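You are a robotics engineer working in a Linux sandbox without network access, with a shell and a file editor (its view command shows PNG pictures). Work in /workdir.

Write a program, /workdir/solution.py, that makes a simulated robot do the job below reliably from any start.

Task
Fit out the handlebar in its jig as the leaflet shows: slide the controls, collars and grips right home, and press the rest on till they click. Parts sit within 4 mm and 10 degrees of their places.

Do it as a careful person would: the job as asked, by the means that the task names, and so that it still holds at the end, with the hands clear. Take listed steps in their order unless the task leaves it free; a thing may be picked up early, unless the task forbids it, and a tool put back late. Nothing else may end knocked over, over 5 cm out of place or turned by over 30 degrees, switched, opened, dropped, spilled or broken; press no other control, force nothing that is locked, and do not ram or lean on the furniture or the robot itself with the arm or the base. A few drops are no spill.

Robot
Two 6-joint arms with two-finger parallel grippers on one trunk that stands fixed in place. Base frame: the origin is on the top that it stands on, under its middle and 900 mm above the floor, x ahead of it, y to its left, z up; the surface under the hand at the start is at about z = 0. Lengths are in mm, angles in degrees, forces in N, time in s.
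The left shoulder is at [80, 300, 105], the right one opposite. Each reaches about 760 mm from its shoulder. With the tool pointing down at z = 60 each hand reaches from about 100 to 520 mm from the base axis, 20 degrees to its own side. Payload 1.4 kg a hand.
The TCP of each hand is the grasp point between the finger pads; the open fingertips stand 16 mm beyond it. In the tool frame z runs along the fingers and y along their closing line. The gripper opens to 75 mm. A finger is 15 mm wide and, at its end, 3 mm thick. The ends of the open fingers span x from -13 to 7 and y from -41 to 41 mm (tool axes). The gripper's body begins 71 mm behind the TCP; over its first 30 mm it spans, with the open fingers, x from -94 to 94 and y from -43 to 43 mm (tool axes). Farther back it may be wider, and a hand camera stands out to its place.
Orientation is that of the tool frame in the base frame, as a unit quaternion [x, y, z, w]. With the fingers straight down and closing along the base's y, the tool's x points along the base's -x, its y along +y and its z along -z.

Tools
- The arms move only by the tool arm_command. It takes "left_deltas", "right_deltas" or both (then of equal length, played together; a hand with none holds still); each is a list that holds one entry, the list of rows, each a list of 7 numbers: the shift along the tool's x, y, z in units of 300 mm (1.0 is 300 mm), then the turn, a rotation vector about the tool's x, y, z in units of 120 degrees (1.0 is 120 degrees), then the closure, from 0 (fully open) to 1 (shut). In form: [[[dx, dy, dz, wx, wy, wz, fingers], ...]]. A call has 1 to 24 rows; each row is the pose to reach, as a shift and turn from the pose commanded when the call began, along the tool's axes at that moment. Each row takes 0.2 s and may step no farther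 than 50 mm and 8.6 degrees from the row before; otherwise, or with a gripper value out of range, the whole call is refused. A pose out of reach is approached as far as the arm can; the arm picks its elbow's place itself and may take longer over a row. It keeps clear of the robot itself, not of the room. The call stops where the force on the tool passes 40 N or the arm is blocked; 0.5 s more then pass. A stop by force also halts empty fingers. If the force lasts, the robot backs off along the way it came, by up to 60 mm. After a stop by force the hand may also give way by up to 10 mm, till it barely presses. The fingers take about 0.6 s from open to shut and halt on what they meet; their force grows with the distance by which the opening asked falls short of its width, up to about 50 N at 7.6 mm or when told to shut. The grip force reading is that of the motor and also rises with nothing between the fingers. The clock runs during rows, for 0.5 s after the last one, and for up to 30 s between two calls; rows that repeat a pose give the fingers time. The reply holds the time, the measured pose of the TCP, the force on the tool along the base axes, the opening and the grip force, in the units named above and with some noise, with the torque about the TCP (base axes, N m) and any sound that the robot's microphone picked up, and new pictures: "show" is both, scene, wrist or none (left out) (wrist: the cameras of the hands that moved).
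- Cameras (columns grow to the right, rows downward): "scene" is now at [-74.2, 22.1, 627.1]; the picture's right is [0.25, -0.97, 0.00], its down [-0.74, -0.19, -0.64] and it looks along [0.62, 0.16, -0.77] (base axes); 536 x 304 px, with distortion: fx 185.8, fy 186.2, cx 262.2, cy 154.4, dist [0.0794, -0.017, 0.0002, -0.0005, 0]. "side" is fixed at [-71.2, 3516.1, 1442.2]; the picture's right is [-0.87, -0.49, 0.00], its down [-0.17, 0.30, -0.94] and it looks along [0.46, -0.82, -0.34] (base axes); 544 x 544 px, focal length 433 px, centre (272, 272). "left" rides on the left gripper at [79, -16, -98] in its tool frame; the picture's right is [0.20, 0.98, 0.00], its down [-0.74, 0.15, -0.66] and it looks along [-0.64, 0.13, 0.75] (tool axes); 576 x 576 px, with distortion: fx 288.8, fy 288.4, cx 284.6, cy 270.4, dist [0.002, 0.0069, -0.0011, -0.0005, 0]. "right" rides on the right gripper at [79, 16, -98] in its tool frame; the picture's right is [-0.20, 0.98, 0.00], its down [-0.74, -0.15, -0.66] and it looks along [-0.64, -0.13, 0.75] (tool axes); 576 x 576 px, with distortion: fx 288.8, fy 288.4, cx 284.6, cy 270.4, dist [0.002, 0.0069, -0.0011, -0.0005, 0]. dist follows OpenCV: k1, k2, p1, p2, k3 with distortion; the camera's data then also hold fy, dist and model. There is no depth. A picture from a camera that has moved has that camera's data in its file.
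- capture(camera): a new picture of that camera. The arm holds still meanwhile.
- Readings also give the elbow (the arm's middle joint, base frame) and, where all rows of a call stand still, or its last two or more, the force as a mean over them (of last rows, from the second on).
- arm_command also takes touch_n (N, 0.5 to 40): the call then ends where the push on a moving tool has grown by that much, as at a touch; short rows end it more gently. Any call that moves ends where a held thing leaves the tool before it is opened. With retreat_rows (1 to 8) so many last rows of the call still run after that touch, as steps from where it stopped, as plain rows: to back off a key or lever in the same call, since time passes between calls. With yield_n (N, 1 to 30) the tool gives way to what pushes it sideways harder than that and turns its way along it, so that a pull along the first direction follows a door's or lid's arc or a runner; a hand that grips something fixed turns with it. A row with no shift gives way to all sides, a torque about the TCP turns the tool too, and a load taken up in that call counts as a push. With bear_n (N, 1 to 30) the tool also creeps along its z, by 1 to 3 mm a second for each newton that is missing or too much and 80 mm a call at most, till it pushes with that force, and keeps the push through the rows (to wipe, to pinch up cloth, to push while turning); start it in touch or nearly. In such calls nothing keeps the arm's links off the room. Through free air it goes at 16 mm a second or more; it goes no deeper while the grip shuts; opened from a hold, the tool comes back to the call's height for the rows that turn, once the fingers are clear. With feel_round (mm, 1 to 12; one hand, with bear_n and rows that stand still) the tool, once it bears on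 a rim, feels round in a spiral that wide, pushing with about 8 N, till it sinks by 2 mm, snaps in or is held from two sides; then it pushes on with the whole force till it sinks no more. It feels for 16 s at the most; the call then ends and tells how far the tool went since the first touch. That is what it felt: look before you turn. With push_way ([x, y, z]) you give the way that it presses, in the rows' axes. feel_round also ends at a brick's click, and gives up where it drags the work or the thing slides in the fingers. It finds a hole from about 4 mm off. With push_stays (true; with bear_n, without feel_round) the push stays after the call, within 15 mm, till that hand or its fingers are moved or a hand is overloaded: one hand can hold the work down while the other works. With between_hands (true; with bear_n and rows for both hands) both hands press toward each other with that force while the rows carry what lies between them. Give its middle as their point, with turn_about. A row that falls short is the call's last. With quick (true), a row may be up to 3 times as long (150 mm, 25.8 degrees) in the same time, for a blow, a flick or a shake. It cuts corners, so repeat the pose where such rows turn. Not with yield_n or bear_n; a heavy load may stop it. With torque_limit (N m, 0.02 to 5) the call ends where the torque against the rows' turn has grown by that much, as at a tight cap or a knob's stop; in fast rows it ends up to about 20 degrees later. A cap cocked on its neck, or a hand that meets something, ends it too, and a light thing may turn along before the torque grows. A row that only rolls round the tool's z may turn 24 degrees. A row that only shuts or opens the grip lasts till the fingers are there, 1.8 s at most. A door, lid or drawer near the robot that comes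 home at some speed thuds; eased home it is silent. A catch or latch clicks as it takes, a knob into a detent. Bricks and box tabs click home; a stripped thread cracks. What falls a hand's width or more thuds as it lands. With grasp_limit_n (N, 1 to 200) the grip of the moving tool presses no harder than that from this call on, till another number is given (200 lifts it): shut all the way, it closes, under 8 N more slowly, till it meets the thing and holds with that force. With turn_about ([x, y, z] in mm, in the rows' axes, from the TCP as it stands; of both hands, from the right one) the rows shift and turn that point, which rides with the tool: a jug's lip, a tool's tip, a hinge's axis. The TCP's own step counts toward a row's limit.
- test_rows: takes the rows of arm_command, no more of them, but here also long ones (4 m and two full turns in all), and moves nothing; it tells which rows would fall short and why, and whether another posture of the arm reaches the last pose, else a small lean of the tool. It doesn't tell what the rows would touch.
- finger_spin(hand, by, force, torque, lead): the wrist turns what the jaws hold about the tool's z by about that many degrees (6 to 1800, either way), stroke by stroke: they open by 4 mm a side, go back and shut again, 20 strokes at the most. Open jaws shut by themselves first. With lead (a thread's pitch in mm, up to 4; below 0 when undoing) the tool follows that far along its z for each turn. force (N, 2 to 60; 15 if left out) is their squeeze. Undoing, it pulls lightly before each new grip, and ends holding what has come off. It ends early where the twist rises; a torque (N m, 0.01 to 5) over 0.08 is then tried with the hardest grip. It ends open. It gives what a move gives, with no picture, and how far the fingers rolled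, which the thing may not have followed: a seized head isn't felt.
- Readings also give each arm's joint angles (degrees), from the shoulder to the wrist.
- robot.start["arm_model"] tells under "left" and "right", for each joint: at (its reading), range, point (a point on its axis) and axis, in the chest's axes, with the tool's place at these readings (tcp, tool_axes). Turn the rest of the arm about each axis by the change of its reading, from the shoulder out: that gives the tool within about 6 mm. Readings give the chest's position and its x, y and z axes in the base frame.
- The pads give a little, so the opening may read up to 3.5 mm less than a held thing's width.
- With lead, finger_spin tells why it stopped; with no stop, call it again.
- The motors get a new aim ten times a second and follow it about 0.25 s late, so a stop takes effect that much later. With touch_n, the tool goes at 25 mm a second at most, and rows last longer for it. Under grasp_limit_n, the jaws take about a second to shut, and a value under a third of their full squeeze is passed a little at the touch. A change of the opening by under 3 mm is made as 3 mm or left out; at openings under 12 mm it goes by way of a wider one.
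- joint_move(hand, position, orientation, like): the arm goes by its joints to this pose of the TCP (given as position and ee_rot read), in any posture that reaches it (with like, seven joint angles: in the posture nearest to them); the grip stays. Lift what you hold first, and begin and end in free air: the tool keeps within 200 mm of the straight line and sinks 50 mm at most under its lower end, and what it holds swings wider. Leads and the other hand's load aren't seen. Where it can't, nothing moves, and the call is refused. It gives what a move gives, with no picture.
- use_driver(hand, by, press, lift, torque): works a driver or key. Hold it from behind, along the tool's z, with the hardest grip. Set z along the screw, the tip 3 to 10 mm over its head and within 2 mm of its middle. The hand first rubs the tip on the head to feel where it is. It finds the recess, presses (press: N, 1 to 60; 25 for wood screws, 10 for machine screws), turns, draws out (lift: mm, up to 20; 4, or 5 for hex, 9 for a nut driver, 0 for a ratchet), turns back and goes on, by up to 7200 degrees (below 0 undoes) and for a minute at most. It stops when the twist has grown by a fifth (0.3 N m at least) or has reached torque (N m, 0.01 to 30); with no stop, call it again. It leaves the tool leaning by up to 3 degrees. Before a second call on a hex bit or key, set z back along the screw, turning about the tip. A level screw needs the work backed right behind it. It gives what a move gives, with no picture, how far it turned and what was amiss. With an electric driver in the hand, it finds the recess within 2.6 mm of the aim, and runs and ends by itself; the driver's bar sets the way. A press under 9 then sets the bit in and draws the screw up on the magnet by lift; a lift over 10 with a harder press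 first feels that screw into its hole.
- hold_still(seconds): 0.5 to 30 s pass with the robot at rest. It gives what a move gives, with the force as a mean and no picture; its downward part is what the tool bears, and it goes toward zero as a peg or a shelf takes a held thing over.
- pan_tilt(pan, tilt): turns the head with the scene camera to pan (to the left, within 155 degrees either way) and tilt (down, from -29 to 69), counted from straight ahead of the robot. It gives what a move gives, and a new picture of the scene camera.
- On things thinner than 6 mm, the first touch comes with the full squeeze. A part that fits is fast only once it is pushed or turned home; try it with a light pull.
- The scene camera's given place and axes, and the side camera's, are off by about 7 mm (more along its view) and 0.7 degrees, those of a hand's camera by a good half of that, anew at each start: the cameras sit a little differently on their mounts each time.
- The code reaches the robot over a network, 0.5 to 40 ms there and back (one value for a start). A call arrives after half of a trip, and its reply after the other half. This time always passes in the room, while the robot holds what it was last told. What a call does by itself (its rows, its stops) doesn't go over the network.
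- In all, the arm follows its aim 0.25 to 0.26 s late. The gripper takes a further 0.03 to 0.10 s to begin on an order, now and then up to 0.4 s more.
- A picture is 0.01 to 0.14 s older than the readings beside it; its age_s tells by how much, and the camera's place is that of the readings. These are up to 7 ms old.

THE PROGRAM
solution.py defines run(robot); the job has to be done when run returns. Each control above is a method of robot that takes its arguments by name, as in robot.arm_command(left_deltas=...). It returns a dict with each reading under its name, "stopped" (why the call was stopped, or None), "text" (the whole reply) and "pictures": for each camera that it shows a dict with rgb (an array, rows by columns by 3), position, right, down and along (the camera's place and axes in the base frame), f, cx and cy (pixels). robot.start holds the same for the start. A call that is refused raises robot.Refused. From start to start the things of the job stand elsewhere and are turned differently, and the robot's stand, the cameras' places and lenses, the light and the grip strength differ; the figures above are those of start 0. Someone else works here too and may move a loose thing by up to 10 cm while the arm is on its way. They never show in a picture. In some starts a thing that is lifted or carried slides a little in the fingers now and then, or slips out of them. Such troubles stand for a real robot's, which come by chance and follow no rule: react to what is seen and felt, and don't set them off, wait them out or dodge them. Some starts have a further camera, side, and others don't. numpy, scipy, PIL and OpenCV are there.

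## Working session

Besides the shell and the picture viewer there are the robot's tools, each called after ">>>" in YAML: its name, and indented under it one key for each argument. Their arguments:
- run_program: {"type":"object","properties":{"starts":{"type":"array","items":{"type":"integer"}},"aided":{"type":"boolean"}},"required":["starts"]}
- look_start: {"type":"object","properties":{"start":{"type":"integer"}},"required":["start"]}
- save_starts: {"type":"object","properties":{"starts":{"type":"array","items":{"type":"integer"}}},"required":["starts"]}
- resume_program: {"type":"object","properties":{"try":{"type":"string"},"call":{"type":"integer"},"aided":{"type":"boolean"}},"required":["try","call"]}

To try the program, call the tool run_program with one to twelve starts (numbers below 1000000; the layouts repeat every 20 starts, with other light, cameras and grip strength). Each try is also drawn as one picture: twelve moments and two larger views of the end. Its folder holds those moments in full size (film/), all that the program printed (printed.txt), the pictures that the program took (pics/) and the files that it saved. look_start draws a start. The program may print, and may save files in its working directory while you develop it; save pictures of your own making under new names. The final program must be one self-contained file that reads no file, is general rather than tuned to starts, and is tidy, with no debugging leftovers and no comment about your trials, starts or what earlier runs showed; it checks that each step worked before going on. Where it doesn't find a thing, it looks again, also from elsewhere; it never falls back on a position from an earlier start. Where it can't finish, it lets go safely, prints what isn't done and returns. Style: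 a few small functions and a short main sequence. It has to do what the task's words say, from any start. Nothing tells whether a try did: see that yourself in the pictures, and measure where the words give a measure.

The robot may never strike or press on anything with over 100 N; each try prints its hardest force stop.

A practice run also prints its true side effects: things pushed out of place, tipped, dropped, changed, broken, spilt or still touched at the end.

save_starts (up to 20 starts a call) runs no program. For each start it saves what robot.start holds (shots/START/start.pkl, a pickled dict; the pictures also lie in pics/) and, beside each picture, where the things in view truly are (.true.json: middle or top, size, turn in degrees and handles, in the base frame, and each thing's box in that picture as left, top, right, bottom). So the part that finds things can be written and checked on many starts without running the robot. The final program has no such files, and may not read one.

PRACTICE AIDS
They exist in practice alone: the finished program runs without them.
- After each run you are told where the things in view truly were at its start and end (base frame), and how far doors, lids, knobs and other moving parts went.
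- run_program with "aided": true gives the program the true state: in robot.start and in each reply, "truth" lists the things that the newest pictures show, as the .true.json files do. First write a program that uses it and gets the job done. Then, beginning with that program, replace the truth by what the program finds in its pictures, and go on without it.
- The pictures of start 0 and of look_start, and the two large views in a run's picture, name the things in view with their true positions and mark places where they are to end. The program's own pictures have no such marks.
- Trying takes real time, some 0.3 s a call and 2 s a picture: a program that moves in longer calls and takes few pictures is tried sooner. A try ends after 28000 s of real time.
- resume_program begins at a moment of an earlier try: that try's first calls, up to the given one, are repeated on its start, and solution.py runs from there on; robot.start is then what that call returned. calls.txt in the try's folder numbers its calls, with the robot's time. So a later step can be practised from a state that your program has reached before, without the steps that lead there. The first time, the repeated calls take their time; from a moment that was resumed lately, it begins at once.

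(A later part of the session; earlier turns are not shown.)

>>> run_program:
  starts: [32,33,34,35,36,37,38,39,40,41,42,43]
  aided: true

```text
start 32: the program ran to its end; ended at 920 s after 428 calls; force stops 2, the hardest at 40 N; side effects: none; picture: runs/014_start32/film.png
truly, at the start (base frame, mm): brass bell middle [374.0, 212.0, 42.0], turned -90.0 degrees; hand brake lever middle [309.0, 340.0, 33.0], turned -90.0 degrees; light switch middle [381.0, 102.0, 35.0], turned -90.0 degrees; thumb throttle middle [310.0, -200.0, 33.0], turned -90.0 degrees; grip collar middle [240.0, 308.0, 28.0], turned 162.0 degrees; ribbed grip middle [382.0, 358.0, 28.0], turned 180.0 degrees; grip collar middle [240.0, -204.0, 28.0], turned -5.0 degrees; ribbed grip middle [382.0, -254.0, 28.0], turned -180.0 degrees; bar end cap middle [240.0, 356.0, 28.0], turned 174.0 degrees; bar end cap middle [240.0, -252.0, 28.0], turned 174.0 degrees; speed display middle [378.0, 158.0, 19.0], turned -90.0 degrees; display cover middle [308.0, -276.0, 21.0], turned -90.0 degrees; power key middle [360.0, -174.0, 20.0], turned -90.0 degrees; front lamp middle [379.0, 267.0, 32.0], turned -90.0 degrees; turn signal middle [336.0, -142.0, 24.0], turned -90.0 degrees; turn signal middle [388.0, -142.0, 24.0], turned -90.0 degrees
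truly, at the end (base frame, mm): brass bell middle [247.0, 135.0, 98.0], turned -90.0 degrees; hand brake lever middle [268.0, 201.0, 86.0], turned -90.0 degrees; light switch middle [246.0, 5.0, 90.0], turned -90.0 degrees; thumb throttle middle [240.0, -13.0, 89.0], turned -90.0 degrees; grip collar middle [251.0, 167.0, 93.0], turned 0.0 degrees; ribbed grip middle [251.0, 222.0, 93.0], turned 0.0 degrees; grip collar middle [250.0, -27.0, 93.0], turned 0.0 degrees; ribbed grip middle [250.0, -82.0, 93.0], turned 0.0 degrees; bar end cap middle [251.0, 280.0, 94.0], turned 2.0 degrees; bar end cap middle [250.0, -139.0, 94.0], turned -1.0 degrees; speed display middle [259.0, 70.0, 116.0], turned -91.0 degrees; display cover middle [308.0, -276.0, 21.0], turned -90.0 degrees; power key middle [360.0, -174.0, 20.0], turned -90.0 degrees; front lamp middle [379.0, 267.0, 32.0], turned -90.0 degrees; turn signal middle [336.0, -142.0, 24.0], turned -90.0 degrees; turn signal middle [388.0, -142.0, 24.0], turned -90.0 degrees
Not fitted: right collar, display, cover, key, lamp, right signal, left signal

start 33: the program ran to its end; ended at 919 s after 468 calls; force stops 0; side effects: none; picture: runs/014_start33/film.png
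truly, at the start (base frame, mm): brass bell middle [374.0, 212.0, 42.0], turned -90.0 degrees; hand brake lever middle [309.0, 340.0, 33.0], turned -90.0 degrees; light switch middle [381.0, 102.0, 35.0], turned -90.0 degrees; thumb throttle middle [310.0, -200.0, 33.0], turned -90.0 degrees; grip collar middle [240.0, 308.0, 28.0], turned 162.0 degrees; ribbed grip middle [382.0, 358.0, 28.0], turned 180.0 degrees; grip collar middle [240.0, -204.0, 28.0], turned -5.0 degrees; ribbed grip middle [382.0, -254.0, 28.0], turned -180.0 degrees; bar end cap middle [240.0, 356.0, 28.0], turned 174.0 degrees; bar end cap middle [240.0, -252.0, 28.0], turned 174.0 degrees; speed display middle [378.0, 158.0, 19.0], turned -90.0 degrees; display cover middle [308.0, -276.0, 21.0], turned -90.0 degrees; power key middle [360.0, -174.0, 20.0], turned -90.0 degrees; front lamp middle [379.0, 267.0, 32.0], turned -90.0 degrees; turn signal middle [336.0, -142.0, 24.0], turned -90.0 degrees; turn signal middle [388.0, -142.0, 24.0], turned -90.0 degrees
truly, at the end (base frame, mm): brass bell middle [246.0, 135.0, 98.0], turned -90.0 degrees; hand brake lever middle [267.0, 200.0, 87.0], turned -90.0 degrees; light switch middle [246.0, 5.0, 90.0], turned -90.0 degrees; thumb throttle middle [240.0, -13.0, 89.0], turned -90.0 degrees; grip collar middle [250.0, 167.0, 93.0], turned 0.0 degrees; ribbed grip middle [250.0, 222.0, 93.0], turned 0.0 degrees; grip collar middle [251.0, -27.0, 93.0], turned 0.0 degrees; ribbed grip middle [251.0, -82.0, 93.0], turned 0.0 degrees; bar end cap middle [249.0, 281.0, 94.0], turned 176.0 degrees; bar end cap middle [251.0, -140.0, 94.0], turned -1.0 degrees; speed display middle [378.0, 158.0, 19.0], turned -90.0 degrees; display cover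 middle [308.0, -276.0, 21.0], turned -90.0 degrees; power key middle [360.0, -174.0, 20.0], turned -90.0 degrees; front lamp middle [379.0, 267.0, 32.0], turned -90.0 degrees; turn signal middle [336.0, -142.0, 24.0], turned -90.0 degrees; turn signal middle [388.0, -142.0, 24.0], turned -90.0 degrees
Not fitted: right end cap, left end cap, display, cover, key, lamp, right signal, left signal

start 34: the program ran to its end; ended at 1969 s after 840 calls; force stops 0; side effects: none; picture: runs/014_start34/film.png
truly, at the start (base frame, mm): brass bell middle [374.0, 212.0, 42.0], turned -90.0 degrees; hand brake lever middle [309.0, 340.0, 33.0], turned -90.0 degrees; light switch middle [381.0, 102.0, 35.0], turned -90.0 degrees; thumb throttle middle [310.0, -200.0, 33.0], turned -90.0 degrees; grip collar middle [240.0, 308.0, 28.0], turned 162.0 degrees; ribbed grip middle [382.0, 358.0, 28.0], turned 180.0 degrees; grip collar middle [240.0, -204.0, 28.0], turned -5.0 degrees; ribbed grip middle [382.0, -254.0, 28.0], turned -180.0 degrees; bar end cap middle [240.0, 356.0, 28.0], turned 174.0 degrees; bar end cap middle [240.0, -252.0, 28.0], turned 174.0 degrees; speed display middle [378.0, 158.0, 19.0], turned -90.0 degrees; display cover middle [308.0, -276.0, 21.0], turned -90.0 degrees; power key middle [360.0, -174.0, 20.0], turned -90.0 degrees; front lamp middle [379.0, 267.0, 32.0], turned -90.0 degrees; turn signal middle [336.0, -142.0, 24.0], turned -90.0 degrees; turn signal middle [388.0, -142.0, 24.0], turned -90.0 degrees
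truly, at the end (base frame, mm): brass bell middle [246.0, 135.0, 98.0], turned -90.0 degrees; hand brake lever middle [267.0, 201.0, 86.0], turned -90.0 degrees; light switch middle [245.0, 5.0, 90.0], turned -90.0 degrees; thumb throttle middle [239.0, -13.0, 89.0], turned -90.0 degrees; grip collar middle [250.0, 167.0, 93.0], turned 0.0 degrees; ribbed grip middle [250.0, 222.0, 93.0], turned 0.0 degrees; grip collar middle [250.0, -27.0, 93.0], turned 0.0 degrees; ribbed grip middle [250.0, -82.0, 93.0], turned 0.0 degrees; bar end cap middle [250.0, 280.0, 94.0], turned 15.0 degrees; bar end cap middle [250.0, -139.0, 94.0], turned -3.0 degrees; speed display middle [256.0, 70.0, 113.0], turned -90.0 degrees; display cover middle [256.0, 70.0, 115.0], turned -90.0 degrees; power key middle [210.0, 70.0, 114.0], turned -91.0 degrees; front lamp middle [317.0, 70.0, 110.0], turned -90.0 degrees; turn signal middle [336.0, -142.0, 24.0], turned -90.0 degrees; turn signal middle [388.0, -142.0, 24.0], turned -93.0 degrees
Not fitted: right signal, left signal

start 35: the program ran to its end; ended at 1971 s after 841 calls; force stops 0; side effects: none; picture: runs/014_start35/film.png
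truly, at the start (base frame, mm): brass bell middle [374.0, 212.0, 42.0], turned -90.0 degrees; hand brake lever middle [309.0, 340.0, 33.0], turned -90.0 degrees; light switch middle [381.0, 102.0, 35.0], turned -90.0 degrees; thumb throttle middle [310.0, -200.0, 33.0], turned -90.0 degrees; grip collar middle [240.0, 308.0, 28.0], turned 162.0 degrees; ribbed grip middle [382.0, 358.0, 28.0], turned 180.0 degrees; grip collar middle [240.0, -204.0, 28.0], turned -5.0 degrees; ribbed grip middle [382.0, -254.0, 28.0], turned -180.0 degrees; bar end cap middle [240.0, 356.0, 28.0], turned 174.0 degrees; bar end cap middle [240.0, -252.0, 28.0], turned 174.0 degrees; speed display middle [378.0, 158.0, 19.0], turned -90.0 degrees; display cover middle [308.0, -276.0, 21.0], turned -90.0 degrees; power key middle [360.0, -174.0, 20.0], turned -90.0 degrees; front lamp middle [379.0, 267.0, 32.0], turned -90.0 degrees; turn signal middle [336.0, -142.0, 24.0], turned -90.0 degrees; turn signal middle [388.0, -142.0, 24.0], turned -90.0 degrees
truly, at the end (base frame, mm): brass bell middle [246.0, 135.0, 98.0], turned -90.0 degrees; hand brake lever middle [267.0, 201.0, 86.0], turned -90.0 degrees; light switch middle [245.0, 5.0, 90.0], turned -90.0 degrees; thumb throttle middle [239.0, -13.0, 89.0], turned -90.0 degrees; grip collar middle [250.0, 167.0, 93.0], turned 0.0 degrees; ribbed grip middle [250.0, 222.0, 93.0], turned 0.0 degrees; grip collar middle [250.0, -27.0, 93.0], turned 0.0 degrees; ribbed grip middle [250.0, -82.0, 93.0], turned 0.0 degrees; bar end cap middle [250.0, 280.0, 94.0], turned 11.0 degrees; bar end cap middle [250.0, -139.0, 94.0], turned -1.0 degrees; speed display middle [256.0, 70.0, 113.0], turned -90.0 degrees; display cover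 middle [256.0, 70.0, 115.0], turned -90.0 degrees; power key middle [210.0, 70.0, 114.0], turned -91.0 degrees; front lamp middle [317.0, 70.0, 110.0], turned -91.0 degrees; turn signal middle [336.0, -142.0, 24.0], turned -90.0 degrees; turn signal middle [387.0, -142.0, 26.0], turned -84.0 degrees
Not fitted: left collar, right end cap, right signal, left signal

start 36: the program ran to its end; ended at 255 s after 110 calls; force stops 0; side effects: none; picture: runs/014_start36/film.png
truly, at the start (base frame, mm): brass bell middle [374.0, 212.0, 42.0], turned -90.0 degrees; hand brake lever middle [309.0, 340.0, 33.0], turned -90.0 degrees; light switch middle [381.0, 102.0, 35.0], turned -90.0 degrees; thumb throttle middle [310.0, -200.0, 33.0], turned -90.0 degrees; grip collar middle [240.0, 308.0, 28.0], turned 162.0 degrees; ribbed grip middle [382.0, 358.0, 28.0], turned 180.0 degrees; grip collar middle [240.0, -204.0, 28.0], turned -5.0 degrees; ribbed grip middle [382.0, -254.0, 28.0], turned -180.0 degrees; bar end cap middle [240.0, 356.0, 28.0], turned 174.0 degrees; bar end cap middle [240.0, -252.0, 28.0], turned 174.0 degrees; speed display middle [378.0, 158.0, 19.0], turned -90.0 degrees; display cover middle [308.0, -276.0, 21.0], turned -90.0 degrees; power key middle [360.0, -174.0, 20.0], turned -90.0 degrees; front lamp middle [379.0, 267.0, 32.0], turned -90.0 degrees; turn signal middle [336.0, -142.0, 24.0], turned -90.0 degrees; turn signal middle [388.0, -142.0, 24.0], turned -90.0 degrees
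truly, at the end (base frame, mm): brass bell middle [247.0, 136.0, 98.0], turned -91.0 degrees; hand brake lever middle [309.0, 339.0, 34.0], turned -89.0 degrees; light switch middle [245.0, 3.0, 90.0], turned -91.0 degrees; thumb throttle middle [310.0, -200.0, 33.0], turned -90.0 degrees; grip collar middle [240.0, 308.0, 28.0], turned 180.0 degrees; ribbed grip middle [382.0, 358.0, 28.0], turned 180.0 degrees; grip collar middle [240.0, -204.0, 28.0], turned -4.0 degrees; ribbed grip middle [382.0, -253.0, 28.0], turned -180.0 degrees; bar end cap middle [240.0, 356.0, 28.0], turned 178.0 degrees; bar end cap middle [240.0, -252.0, 28.0], turned 174.0 degrees; speed display middle [378.0, 158.0, 19.0], turned -90.0 degrees; display cover middle [308.0, -276.0, 21.0], turned -90.0 degrees; power key middle [360.0, -174.0, 20.0], turned -90.0 degrees; front lamp middle [379.0, 267.0, 32.0], turned -90.0 degrees; turn signal middle [336.0, -142.0, 24.0], turned -90.0 degrees; turn signal middle [388.0, -142.0, 24.0], turned -90.0 degrees
Giving up: the hand met something on its way.
Not fitted: throttle, brake lever, right collar, left collar, right grip, left grip, right end cap, left end cap, display, cover, key, lamp, right signal, left signal

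start 37: the program ran to its end; ended at 950 s after 479 calls; force stops 0; side effects: none; picture: runs/014_start37/film.png
truly, at the start (base frame, mm): brass bell middle [374.0, 212.0, 42.0], turned -90.0 degrees; hand brake lever middle [309.0, 340.0, 33.0], turned -90.0 degrees; light switch middle [381.0, 102.0, 35.0], turned -90.0 degrees; thumb throttle middle [310.0, -200.0, 33.0], turned -90.0 degrees; grip collar middle [240.0, 308.0, 28.0], turned 162.0 degrees; ribbed grip middle [382.0, 358.0, 28.0], turned 180.0 degrees; grip collar middle [240.0, -204.0, 28.0], turned -5.0 degrees; ribbed grip middle [382.0, -254.0, 28.0], turned -180.0 degrees; bar end cap middle [240.0, 356.0, 28.0], turned 174.0 degrees; bar end cap middle [240.0, -252.0, 28.0], turned 174.0 degrees; speed display middle [378.0, 158.0, 19.0], turned -90.0 degrees; display cover middle [308.0, -276.0, 21.0], turned -90.0 degrees; power key middle [360.0, -174.0, 20.0], turned -90.0 degrees; front lamp middle [379.0, 267.0, 32.0], turned -90.0 degrees; turn signal middle [336.0, -142.0, 24.0], turned -90.0 degrees; turn signal middle [388.0, -142.0, 24.0], turned -90.0 degrees
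truly, at the end (base frame, mm): brass bell middle [246.0, 135.0, 98.0], turned -90.0 degrees; hand brake lever middle [267.0, 200.0, 87.0], turned -90.0 degrees; light switch middle [245.0, 5.0, 90.0], turned -90.0 degrees; thumb throttle middle [239.0, -13.0, 89.0], turned -90.0 degrees; grip collar middle [250.0, 167.0, 93.0], turned 0.0 degrees; ribbed grip middle [250.0, 222.0, 93.0], turned 0.0 degrees; grip collar middle [250.0, -27.0, 93.0], turned 0.0 degrees; ribbed grip middle [250.0, -82.0, 93.0], turned 0.0 degrees; bar end cap middle [250.0, 280.0, 94.0], turned 1.0 degrees; bar end cap middle [250.0, -140.0, 94.0], turned -179.0 degrees; speed display middle [378.0, 158.0, 19.0], turned -90.0 degrees; display cover middle [308.0, -276.0, 21.0], turned -90.0 degrees; power key middle [360.0, -174.0, 20.0], turned -90.0 degrees; front lamp middle [378.0, 267.0, 32.0], turned -90.0 degrees; turn signal middle [336.0, -142.0, 24.0], turned -90.0 degrees; turn signal middle [388.0, -142.0, 24.0], turned -90.0 degrees
Not fitted: right end cap, left end cap, display, cover, key, lamp, right signal, left signal

start 38: the program ran to its end; ended at 671 s after 325 calls; force stops 0; side effects: none; picture: runs/014_start38/film.png
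truly, at the start (base frame, mm): brass bell middle [374.0, 212.0, 42.0], turned -90.0 degrees; hand brake lever middle [309.0, 340.0, 33.0], turned -90.0 degrees; light switch middle [381.0, 102.0, 35.0], turned -90.0 degrees; thumb throttle middle [310.0, -200.0, 33.0], turned -90.0 degrees; grip collar middle [240.0, 308.0, 28.0], turned 162.0 degrees; ribbed grip middle [382.0, 358.0, 28.0], turned 180.0 degrees; grip collar middle [240.0, -204.0, 28.0], turned -5.0 degrees; ribbed grip middle [382.0, -254.0, 28.0], turned -180.0 degrees; bar end cap middle [240.0, 356.0, 28.0], turned 174.0 degrees; bar end cap middle [240.0, -252.0, 28.0], turned 174.0 degrees; speed display middle [378.0, 158.0, 19.0], turned -90.0 degrees; display cover middle [308.0, -276.0, 21.0], turned -90.0 degrees; power key middle [360.0, -174.0, 20.0], turned -90.0 degrees; front lamp middle [379.0, 267.0, 32.0], turned -90.0 degrees; turn signal middle [336.0, -142.0, 24.0], turned -90.0 degrees; turn signal middle [388.0, -142.0, 24.0], turned -90.0 degrees
truly, at the end (base frame, mm): brass bell middle [246.0, 135.0, 98.0], turned -90.0 degrees; hand brake lever middle [268.0, 201.0, 87.0], turned -90.0 degrees; light switch middle [245.0, 5.0, 90.0], turned -90.0 degrees; thumb throttle middle [240.0, -13.0, 89.0], turned -90.0 degrees; grip collar middle [250.0, 167.0, 93.0], turned 0.0 degrees; ribbed grip middle [250.0, 222.0, 93.0], turned 0.0 degrees; grip collar middle [250.0, -27.0, 93.0], turned 0.0 degrees; ribbed grip middle [250.0, -82.0, 93.0], turned 0.0 degrees; bar end cap middle [240.0, 356.0, 28.0], turned 179.0 degrees; bar end cap middle [240.0, -252.0, 28.0], turned 1.0 degrees; speed display middle [378.0, 158.0, 19.0], turned -90.0 degrees; display cover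 middle [308.0, -276.0, 21.0], turned -90.0 degrees; power key middle [360.0, -174.0, 20.0], turned -90.0 degrees; front lamp middle [379.0, 267.0, 32.0], turned -90.0 degrees; turn signal middle [336.0, -142.0, 24.0], turned -90.0 degrees; turn signal middle [388.0, -142.0, 24.0], turned -90.0 degrees
truly, parts that move: wheel hub bearing slides from 0 (shut) to 7 (open) mm: 0 at the start, 0 to 0 on the way, 0 at the end; pack charger mode dial turns from 0 (shut) to 120 (open) degrees: 0 at the start, 0 to 0 on the way, 0 at the end
Not fitted: right end cap, left end cap, display, cover, key, lamp, right signal, left signal

start 39: the program ran to its end; ended at 1243 s after 588 calls; force stops 0; side effects: none; picture: runs/014_start39/film.png
truly, at the start (base frame, mm): brass bell middle [374.0, 212.0, 42.0], turned -90.0 degrees; hand brake lever middle [309.0, 340.0, 33.0], turned -90.0 degrees; light switch middle [381.0, 102.0, 35.0], turned -90.0 degrees; thumb throttle middle [310.0, -200.0, 33.0], turned -90.0 degrees; grip collar middle [240.0, 308.0, 28.0], turned 162.0 degrees; ribbed grip middle [382.0, 358.0, 28.0], turned 180.0 degrees; grip collar middle [240.0, -204.0, 28.0], turned -5.0 degrees; ribbed grip middle [382.0, -254.0, 28.0], turned -180.0 degrees; bar end cap middle [240.0, 356.0, 28.0], turned 174.0 degrees; bar end cap middle [240.0, -252.0, 28.0], turned 174.0 degrees; speed display middle [378.0, 158.0, 19.0], turned -90.0 degrees; display cover middle [308.0, -276.0, 21.0], turned -90.0 degrees; power key middle [360.0, -174.0, 20.0], turned -90.0 degrees; front lamp middle [379.0, 267.0, 32.0], turned -90.0 degrees; turn signal middle [336.0, -142.0, 24.0], turned -90.0 degrees; turn signal middle [388.0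, -142.0, 24.0], turned -90.0 degrees
truly, at the end (base frame, mm): brass bell middle [246.0, 135.0, 98.0], turned -90.0 degrees; hand brake lever middle [267.0, 201.0, 87.0], turned -90.0 degrees; light switch middle [245.0, 5.0, 90.0], turned -90.0 degrees; thumb throttle middle [240.0, -13.0, 89.0], turned -90.0 degrees; grip collar middle [250.0, 167.0, 93.0], turned 0.0 degrees; ribbed grip middle [250.0, 222.0, 93.0], turned 0.0 degrees; grip collar middle [250.0, -27.0, 93.0], turned 0.0 degrees; ribbed grip middle [250.0, -82.0, 93.0], turned 0.0 degrees; bar end cap middle [241.0, 356.0, 28.0], turned 1.0 degrees; bar end cap middle [250.0, -141.0, 94.0], turned 0.0 degrees; speed display middle [378.0, 158.0, 19.0], turned -90.0 degrees; display cover middle [308.0, -276.0, 21.0], turned -90.0 degrees; power key middle [360.0, -174.0, 20.0], turned -90.0 degrees; front lamp middle [378.0, 267.0, 32.0], turned -90.0 degrees; turn signal middle [336.0, -142.0, 24.0], turned -90.0 degrees; turn signal middle [388.0, -142.0, 24.0], turned -90.0 degrees
Not fitted: right collar, right end cap, left end cap, display, cover, key, lamp, right signal, left signal

start 40: the program ran to its end; ended at 2367 s after 1053 calls; force stops 4, the hardest at 40 N; side effects: none; picture: runs/014_start40/film.png
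truly, at the start (base frame, mm): brass bell middle [374.0, 212.0, 42.0], turned -90.0 degrees; hand brake lever middle [309.0, 340.0, 33.0], turned -90.0 degrees; light switch middle [381.0, 102.0, 35.0], turned -90.0 degrees; thumb throttle middle [310.0, -200.0, 33.0], turned -90.0 degrees; grip collar middle [240.0, 308.0, 28.0], turned 162.0 degrees; ribbed grip middle [382.0, 358.0, 28.0], turned 180.0 degrees; grip collar middle [240.0, -204.0, 28.0], turned -5.0 degrees; ribbed grip middle [382.0, -254.0, 28.0], turned -180.0 degrees; bar end cap middle [240.0, 356.0, 28.0], turned 174.0 degrees; bar end cap middle [240.0, -252.0, 28.0], turned 174.0 degrees; speed display middle [378.0, 158.0, 19.0], turned -90.0 degrees; display cover middle [308.0, -276.0, 21.0], turned -90.0 degrees; power key middle [360.0, -174.0, 20.0], turned -90.0 degrees; front lamp middle [379.0, 267.0, 32.0], turned -90.0 degrees; turn signal middle [336.0, -142.0, 24.0], turned -90.0 degrees; turn signal middle [388.0, -142.0, 24.0], turned -90.0 degrees
truly, at the end (base frame, mm): brass bell middle [246.0, 136.0, 98.0], turned -90.0 degrees; hand brake lever middle [267.0, 201.0, 86.0], turned -90.0 degrees; light switch middle [245.0, 6.0, 90.0], turned -90.0 degrees; thumb throttle middle [240.0, -13.0, 89.0], turned -90.0 degrees; grip collar middle [250.0, 168.0, 93.0], turned 0.0 degrees; ribbed grip middle [250.0, 222.0, 93.0], turned 0.0 degrees; grip collar middle [250.0, -27.0, 93.0], turned 0.0 degrees; ribbed grip middle [250.0, -82.0, 93.0], turned -180.0 degrees; bar end cap middle [249.0, 280.0, 94.0], turned 172.0 degrees; bar end cap middle [250.0, -139.0, 94.0], turned 0.0 degrees; speed display middle [256.0, 71.0, 113.0], turned -90.0 degrees; display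 cover middle [256.0, 71.0, 115.0], turned -90.0 degrees; power key middle [210.0, 70.0, 114.0], turned -90.0 degrees; front lamp middle [317.0, 71.0, 110.0], turned -90.0 degrees; turn signal middle [336.0, -141.0, 24.0], turned -90.0 degrees; turn signal middle [388.0, -141.0, 24.0], turned -87.0 degrees
Not fitted: right signal, left signal

start 41: the program ran to its end; ended at 616 s after 281 calls; force stops 0; side effects: hub silver is still touched; picture: runs/014_start41/film.png
truly, at the start (base frame, mm): brass bell middle [374.0, 212.0, 42.0], turned -90.0 degrees; hand brake lever middle [309.0, 340.0, 33.0], turned -90.0 degrees; light switch middle [381.0, 102.0, 35.0], turned -90.0 degrees; thumb throttle middle [310.0, -200.0, 33.0], turned -90.0 degrees; grip collar middle [240.0, 308.0, 28.0], turned 162.0 degrees; ribbed grip middle [382.0, 358.0, 28.0], turned 180.0 degrees; grip collar middle [240.0, -204.0, 28.0], turned -5.0 degrees; ribbed grip middle [382.0, -254.0, 28.0], turned -180.0 degrees; bar end cap middle [240.0, 356.0, 28.0], turned 174.0 degrees; bar end cap middle [240.0, -252.0, 28.0], turned 174.0 degrees; speed display middle [378.0, 158.0, 19.0], turned -90.0 degrees; display cover middle [308.0, -276.0, 21.0], turned -90.0 degrees; power key middle [360.0, -174.0, 20.0], turned -90.0 degrees; front lamp middle [379.0, 267.0, 32.0], turned -90.0 degrees; turn signal middle [336.0, -142.0, 24.0], turned -90.0 degrees; turn signal middle [388.0, -142.0, 24.0], turned -90.0 degrees
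truly, at the end (base frame, mm): brass bell middle [246.0, 135.0, 98.0], turned -90.0 degrees; hand brake lever middle [268.0, 201.0, 87.0], turned -90.0 degrees; light switch middle [245.0, 5.0, 90.0], turned -90.0 degrees; thumb throttle middle [240.0, -13.0, 89.0], turned -90.0 degrees; grip collar middle [250.0, 167.0, 93.0], turned 9.0 degrees; ribbed grip middle [250.0, 222.0, 93.0], turned 180.0 degrees; grip collar middle [250.0, -27.0, 93.0], turned 0.0 degrees; ribbed grip middle [250.0, -81.0, 93.0], turned 0.0 degrees; bar end cap middle [240.0, 356.0, 28.0], turned 179.0 degrees; bar end cap middle [240.0, -251.0, 28.0], turned 174.0 degrees; speed display middle [378.0, 159.0, 19.0], turned -90.0 degrees; display cover middle [308.0, -275.0, 21.0], turned -90.0 degrees; power key middle [360.0, -173.0, 20.0], turned -90.0 degrees; front lamp middle [378.0, 268.0, 32.0], turned -90.0 degrees; turn signal middle [336.0, -141.0, 24.0], turned -90.0 degrees; turn signal middle [388.0, -141.0, 24.0], turned -90.0 degrees
Giving up: the hand met something on its way.
Not fitted: right end cap, left end cap, display, cover, key, lamp, right signal, left signal

start 42: the program ran to its end; ended at 1023 s after 514 calls; force stops 0; side effects: none; picture: runs/014_start42/film.png
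truly, at the start (base frame, mm): brass bell middle [374.0, 212.0, 42.0], turned -90.0 degrees; hand brake lever middle [309.0, 340.0, 33.0], turned -90.0 degrees; light switch middle [381.0, 102.0, 35.0], turned -90.0 degrees; thumb throttle middle [310.0, -200.0, 33.0], turned -90.0 degrees; grip collar middle [240.0, 308.0, 28.0], turned 162.0 degrees; ribbed grip middle [382.0, 358.0, 28.0], turned 180.0 degrees; grip collar middle [240.0, -204.0, 28.0], turned -5.0 degrees; ribbed grip middle [382.0, -254.0, 28.0], turned -180.0 degrees; bar end cap middle [240.0, 356.0, 28.0], turned 174.0 degrees; bar end cap middle [240.0, -252.0, 28.0], turned 174.0 degrees; speed display middle [378.0, 158.0, 19.0], turned -90.0 degrees; display cover middle [308.0, -276.0, 21.0], turned -90.0 degrees; power key middle [360.0, -174.0, 20.0], turned -90.0 degrees; front lamp middle [379.0, 267.0, 32.0], turned -90.0 degrees; turn signal middle [336.0, -142.0, 24.0], turned -90.0 degrees; turn signal middle [388.0, -142.0, 24.0], turned -90.0 degrees
truly, at the end (base frame, mm): brass bell middle [246.0, 135.0, 98.0], turned -90.0 degrees; hand brake lever middle [267.0, 201.0, 87.0], turned -90.0 degrees; light switch middle [245.0, 5.0, 90.0], turned -90.0 degrees; thumb throttle middle [240.0, -13.0, 89.0], turned -90.0 degrees; grip collar middle [250.0, 167.0, 93.0], turned 0.0 degrees; ribbed grip middle [250.0, 222.0, 93.0], turned 0.0 degrees; grip collar middle [250.0, -27.0, 93.0], turned 0.0 degrees; ribbed grip middle [250.0, -83.0, 93.0], turned 0.0 degrees; bar end cap middle [250.0, 281.0, 94.0], turned 1.0 degrees; bar end cap middle [249.0, -139.0, 94.0], turned 0.0 degrees; speed display middle [378.0, 158.0, 19.0], turned -90.0 degrees; display cover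 middle [308.0, -276.0, 21.0], turned -90.0 degrees; power key middle [360.0, -174.0, 20.0], turned -90.0 degrees; front lamp middle [378.0, 267.0, 32.0], turned -90.0 degrees; turn signal middle [336.0, -142.0, 24.0], turned -90.0 degrees; turn signal middle [388.0, -142.0, 24.0], turned -90.0 degrees
Not fitted: right end cap, left end cap, display, cover, key, lamp, right signal, left signal

start 43: the program ran to its end; ended at 608 s after 283 calls; force stops 0; side effects: none; picture: runs/014_start43/film.png
truly, at the start (base frame, mm): brass bell middle [374.0, 212.0, 42.0], turned -90.0 degrees; hand brake lever middle [309.0, 340.0, 33.0], turned -90.0 degrees; light switch middle [381.0, 102.0, 35.0], turned -90.0 degrees; thumb throttle middle [310.0, -200.0, 33.0], turned -90.0 degrees; grip collar middle [240.0, 308.0, 28.0], turned 162.0 degrees; ribbed grip middle [382.0, 358.0, 28.0], turned 180.0 degrees; grip collar middle [240.0, -204.0, 28.0], turned -5.0 degrees; ribbed grip middle [382.0, -254.0, 28.0], turned -180.0 degrees; bar end cap middle [240.0, 356.0, 28.0], turned 174.0 degrees; bar end cap middle [240.0, -252.0, 28.0], turned 174.0 degrees; speed display middle [378.0, 158.0, 19.0], turned -90.0 degrees; display cover middle [308.0, -276.0, 21.0], turned -90.0 degrees; power key middle [360.0, -174.0, 20.0], turned -90.0 degrees; front lamp middle [379.0, 267.0, 32.0], turned -90.0 degrees; turn signal middle [336.0, -142.0, 24.0], turned -90.0 degrees; turn signal middle [388.0, -142.0, 24.0], turned -90.0 degrees
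truly, at the end (base frame, mm): brass bell middle [246.0, 135.0, 98.0], turned -90.0 degrees; hand brake lever middle [267.0, 201.0, 87.0], turned -90.0 degrees; light switch middle [245.0, 5.0, 90.0], turned -90.0 degrees; thumb throttle middle [240.0, -13.0, 89.0], turned -90.0 degrees; grip collar middle [250.0, 167.0, 93.0], turned 1.0 degrees; ribbed grip middle [250.0, 222.0, 93.0], turned 0.0 degrees; grip collar middle [250.0, -27.0, 93.0], turned 0.0 degrees; ribbed grip middle [250.0, -88.0, 93.0], turned 0.0 degrees; bar end cap middle [240.0, 356.0, 28.0], turned 179.0 degrees; bar end cap middle [240.0, -252.0, 28.0], turned 1.0 degrees; speed display middle [378.0, 158.0, 19.0], turned -90.0 degrees; display cover middle [308.0, -276.0, 21.0], turned -90.0 degrees; power key middle [360.0, -174.0, 20.0], turned -90.0 degrees; front lamp middle [379.0, 267.0, 32.0], turned -90.0 degrees; turn signal middle [336.0, -142.0, 24.0], turned -90.0 degrees; turn signal middle [388.0, -142.0, 24.0], turned -90.0 degrees
Giving up: the hand met something on its way.
Not fitted: right end cap, left end cap, display, cover, key, lamp, right signal, left signal
```

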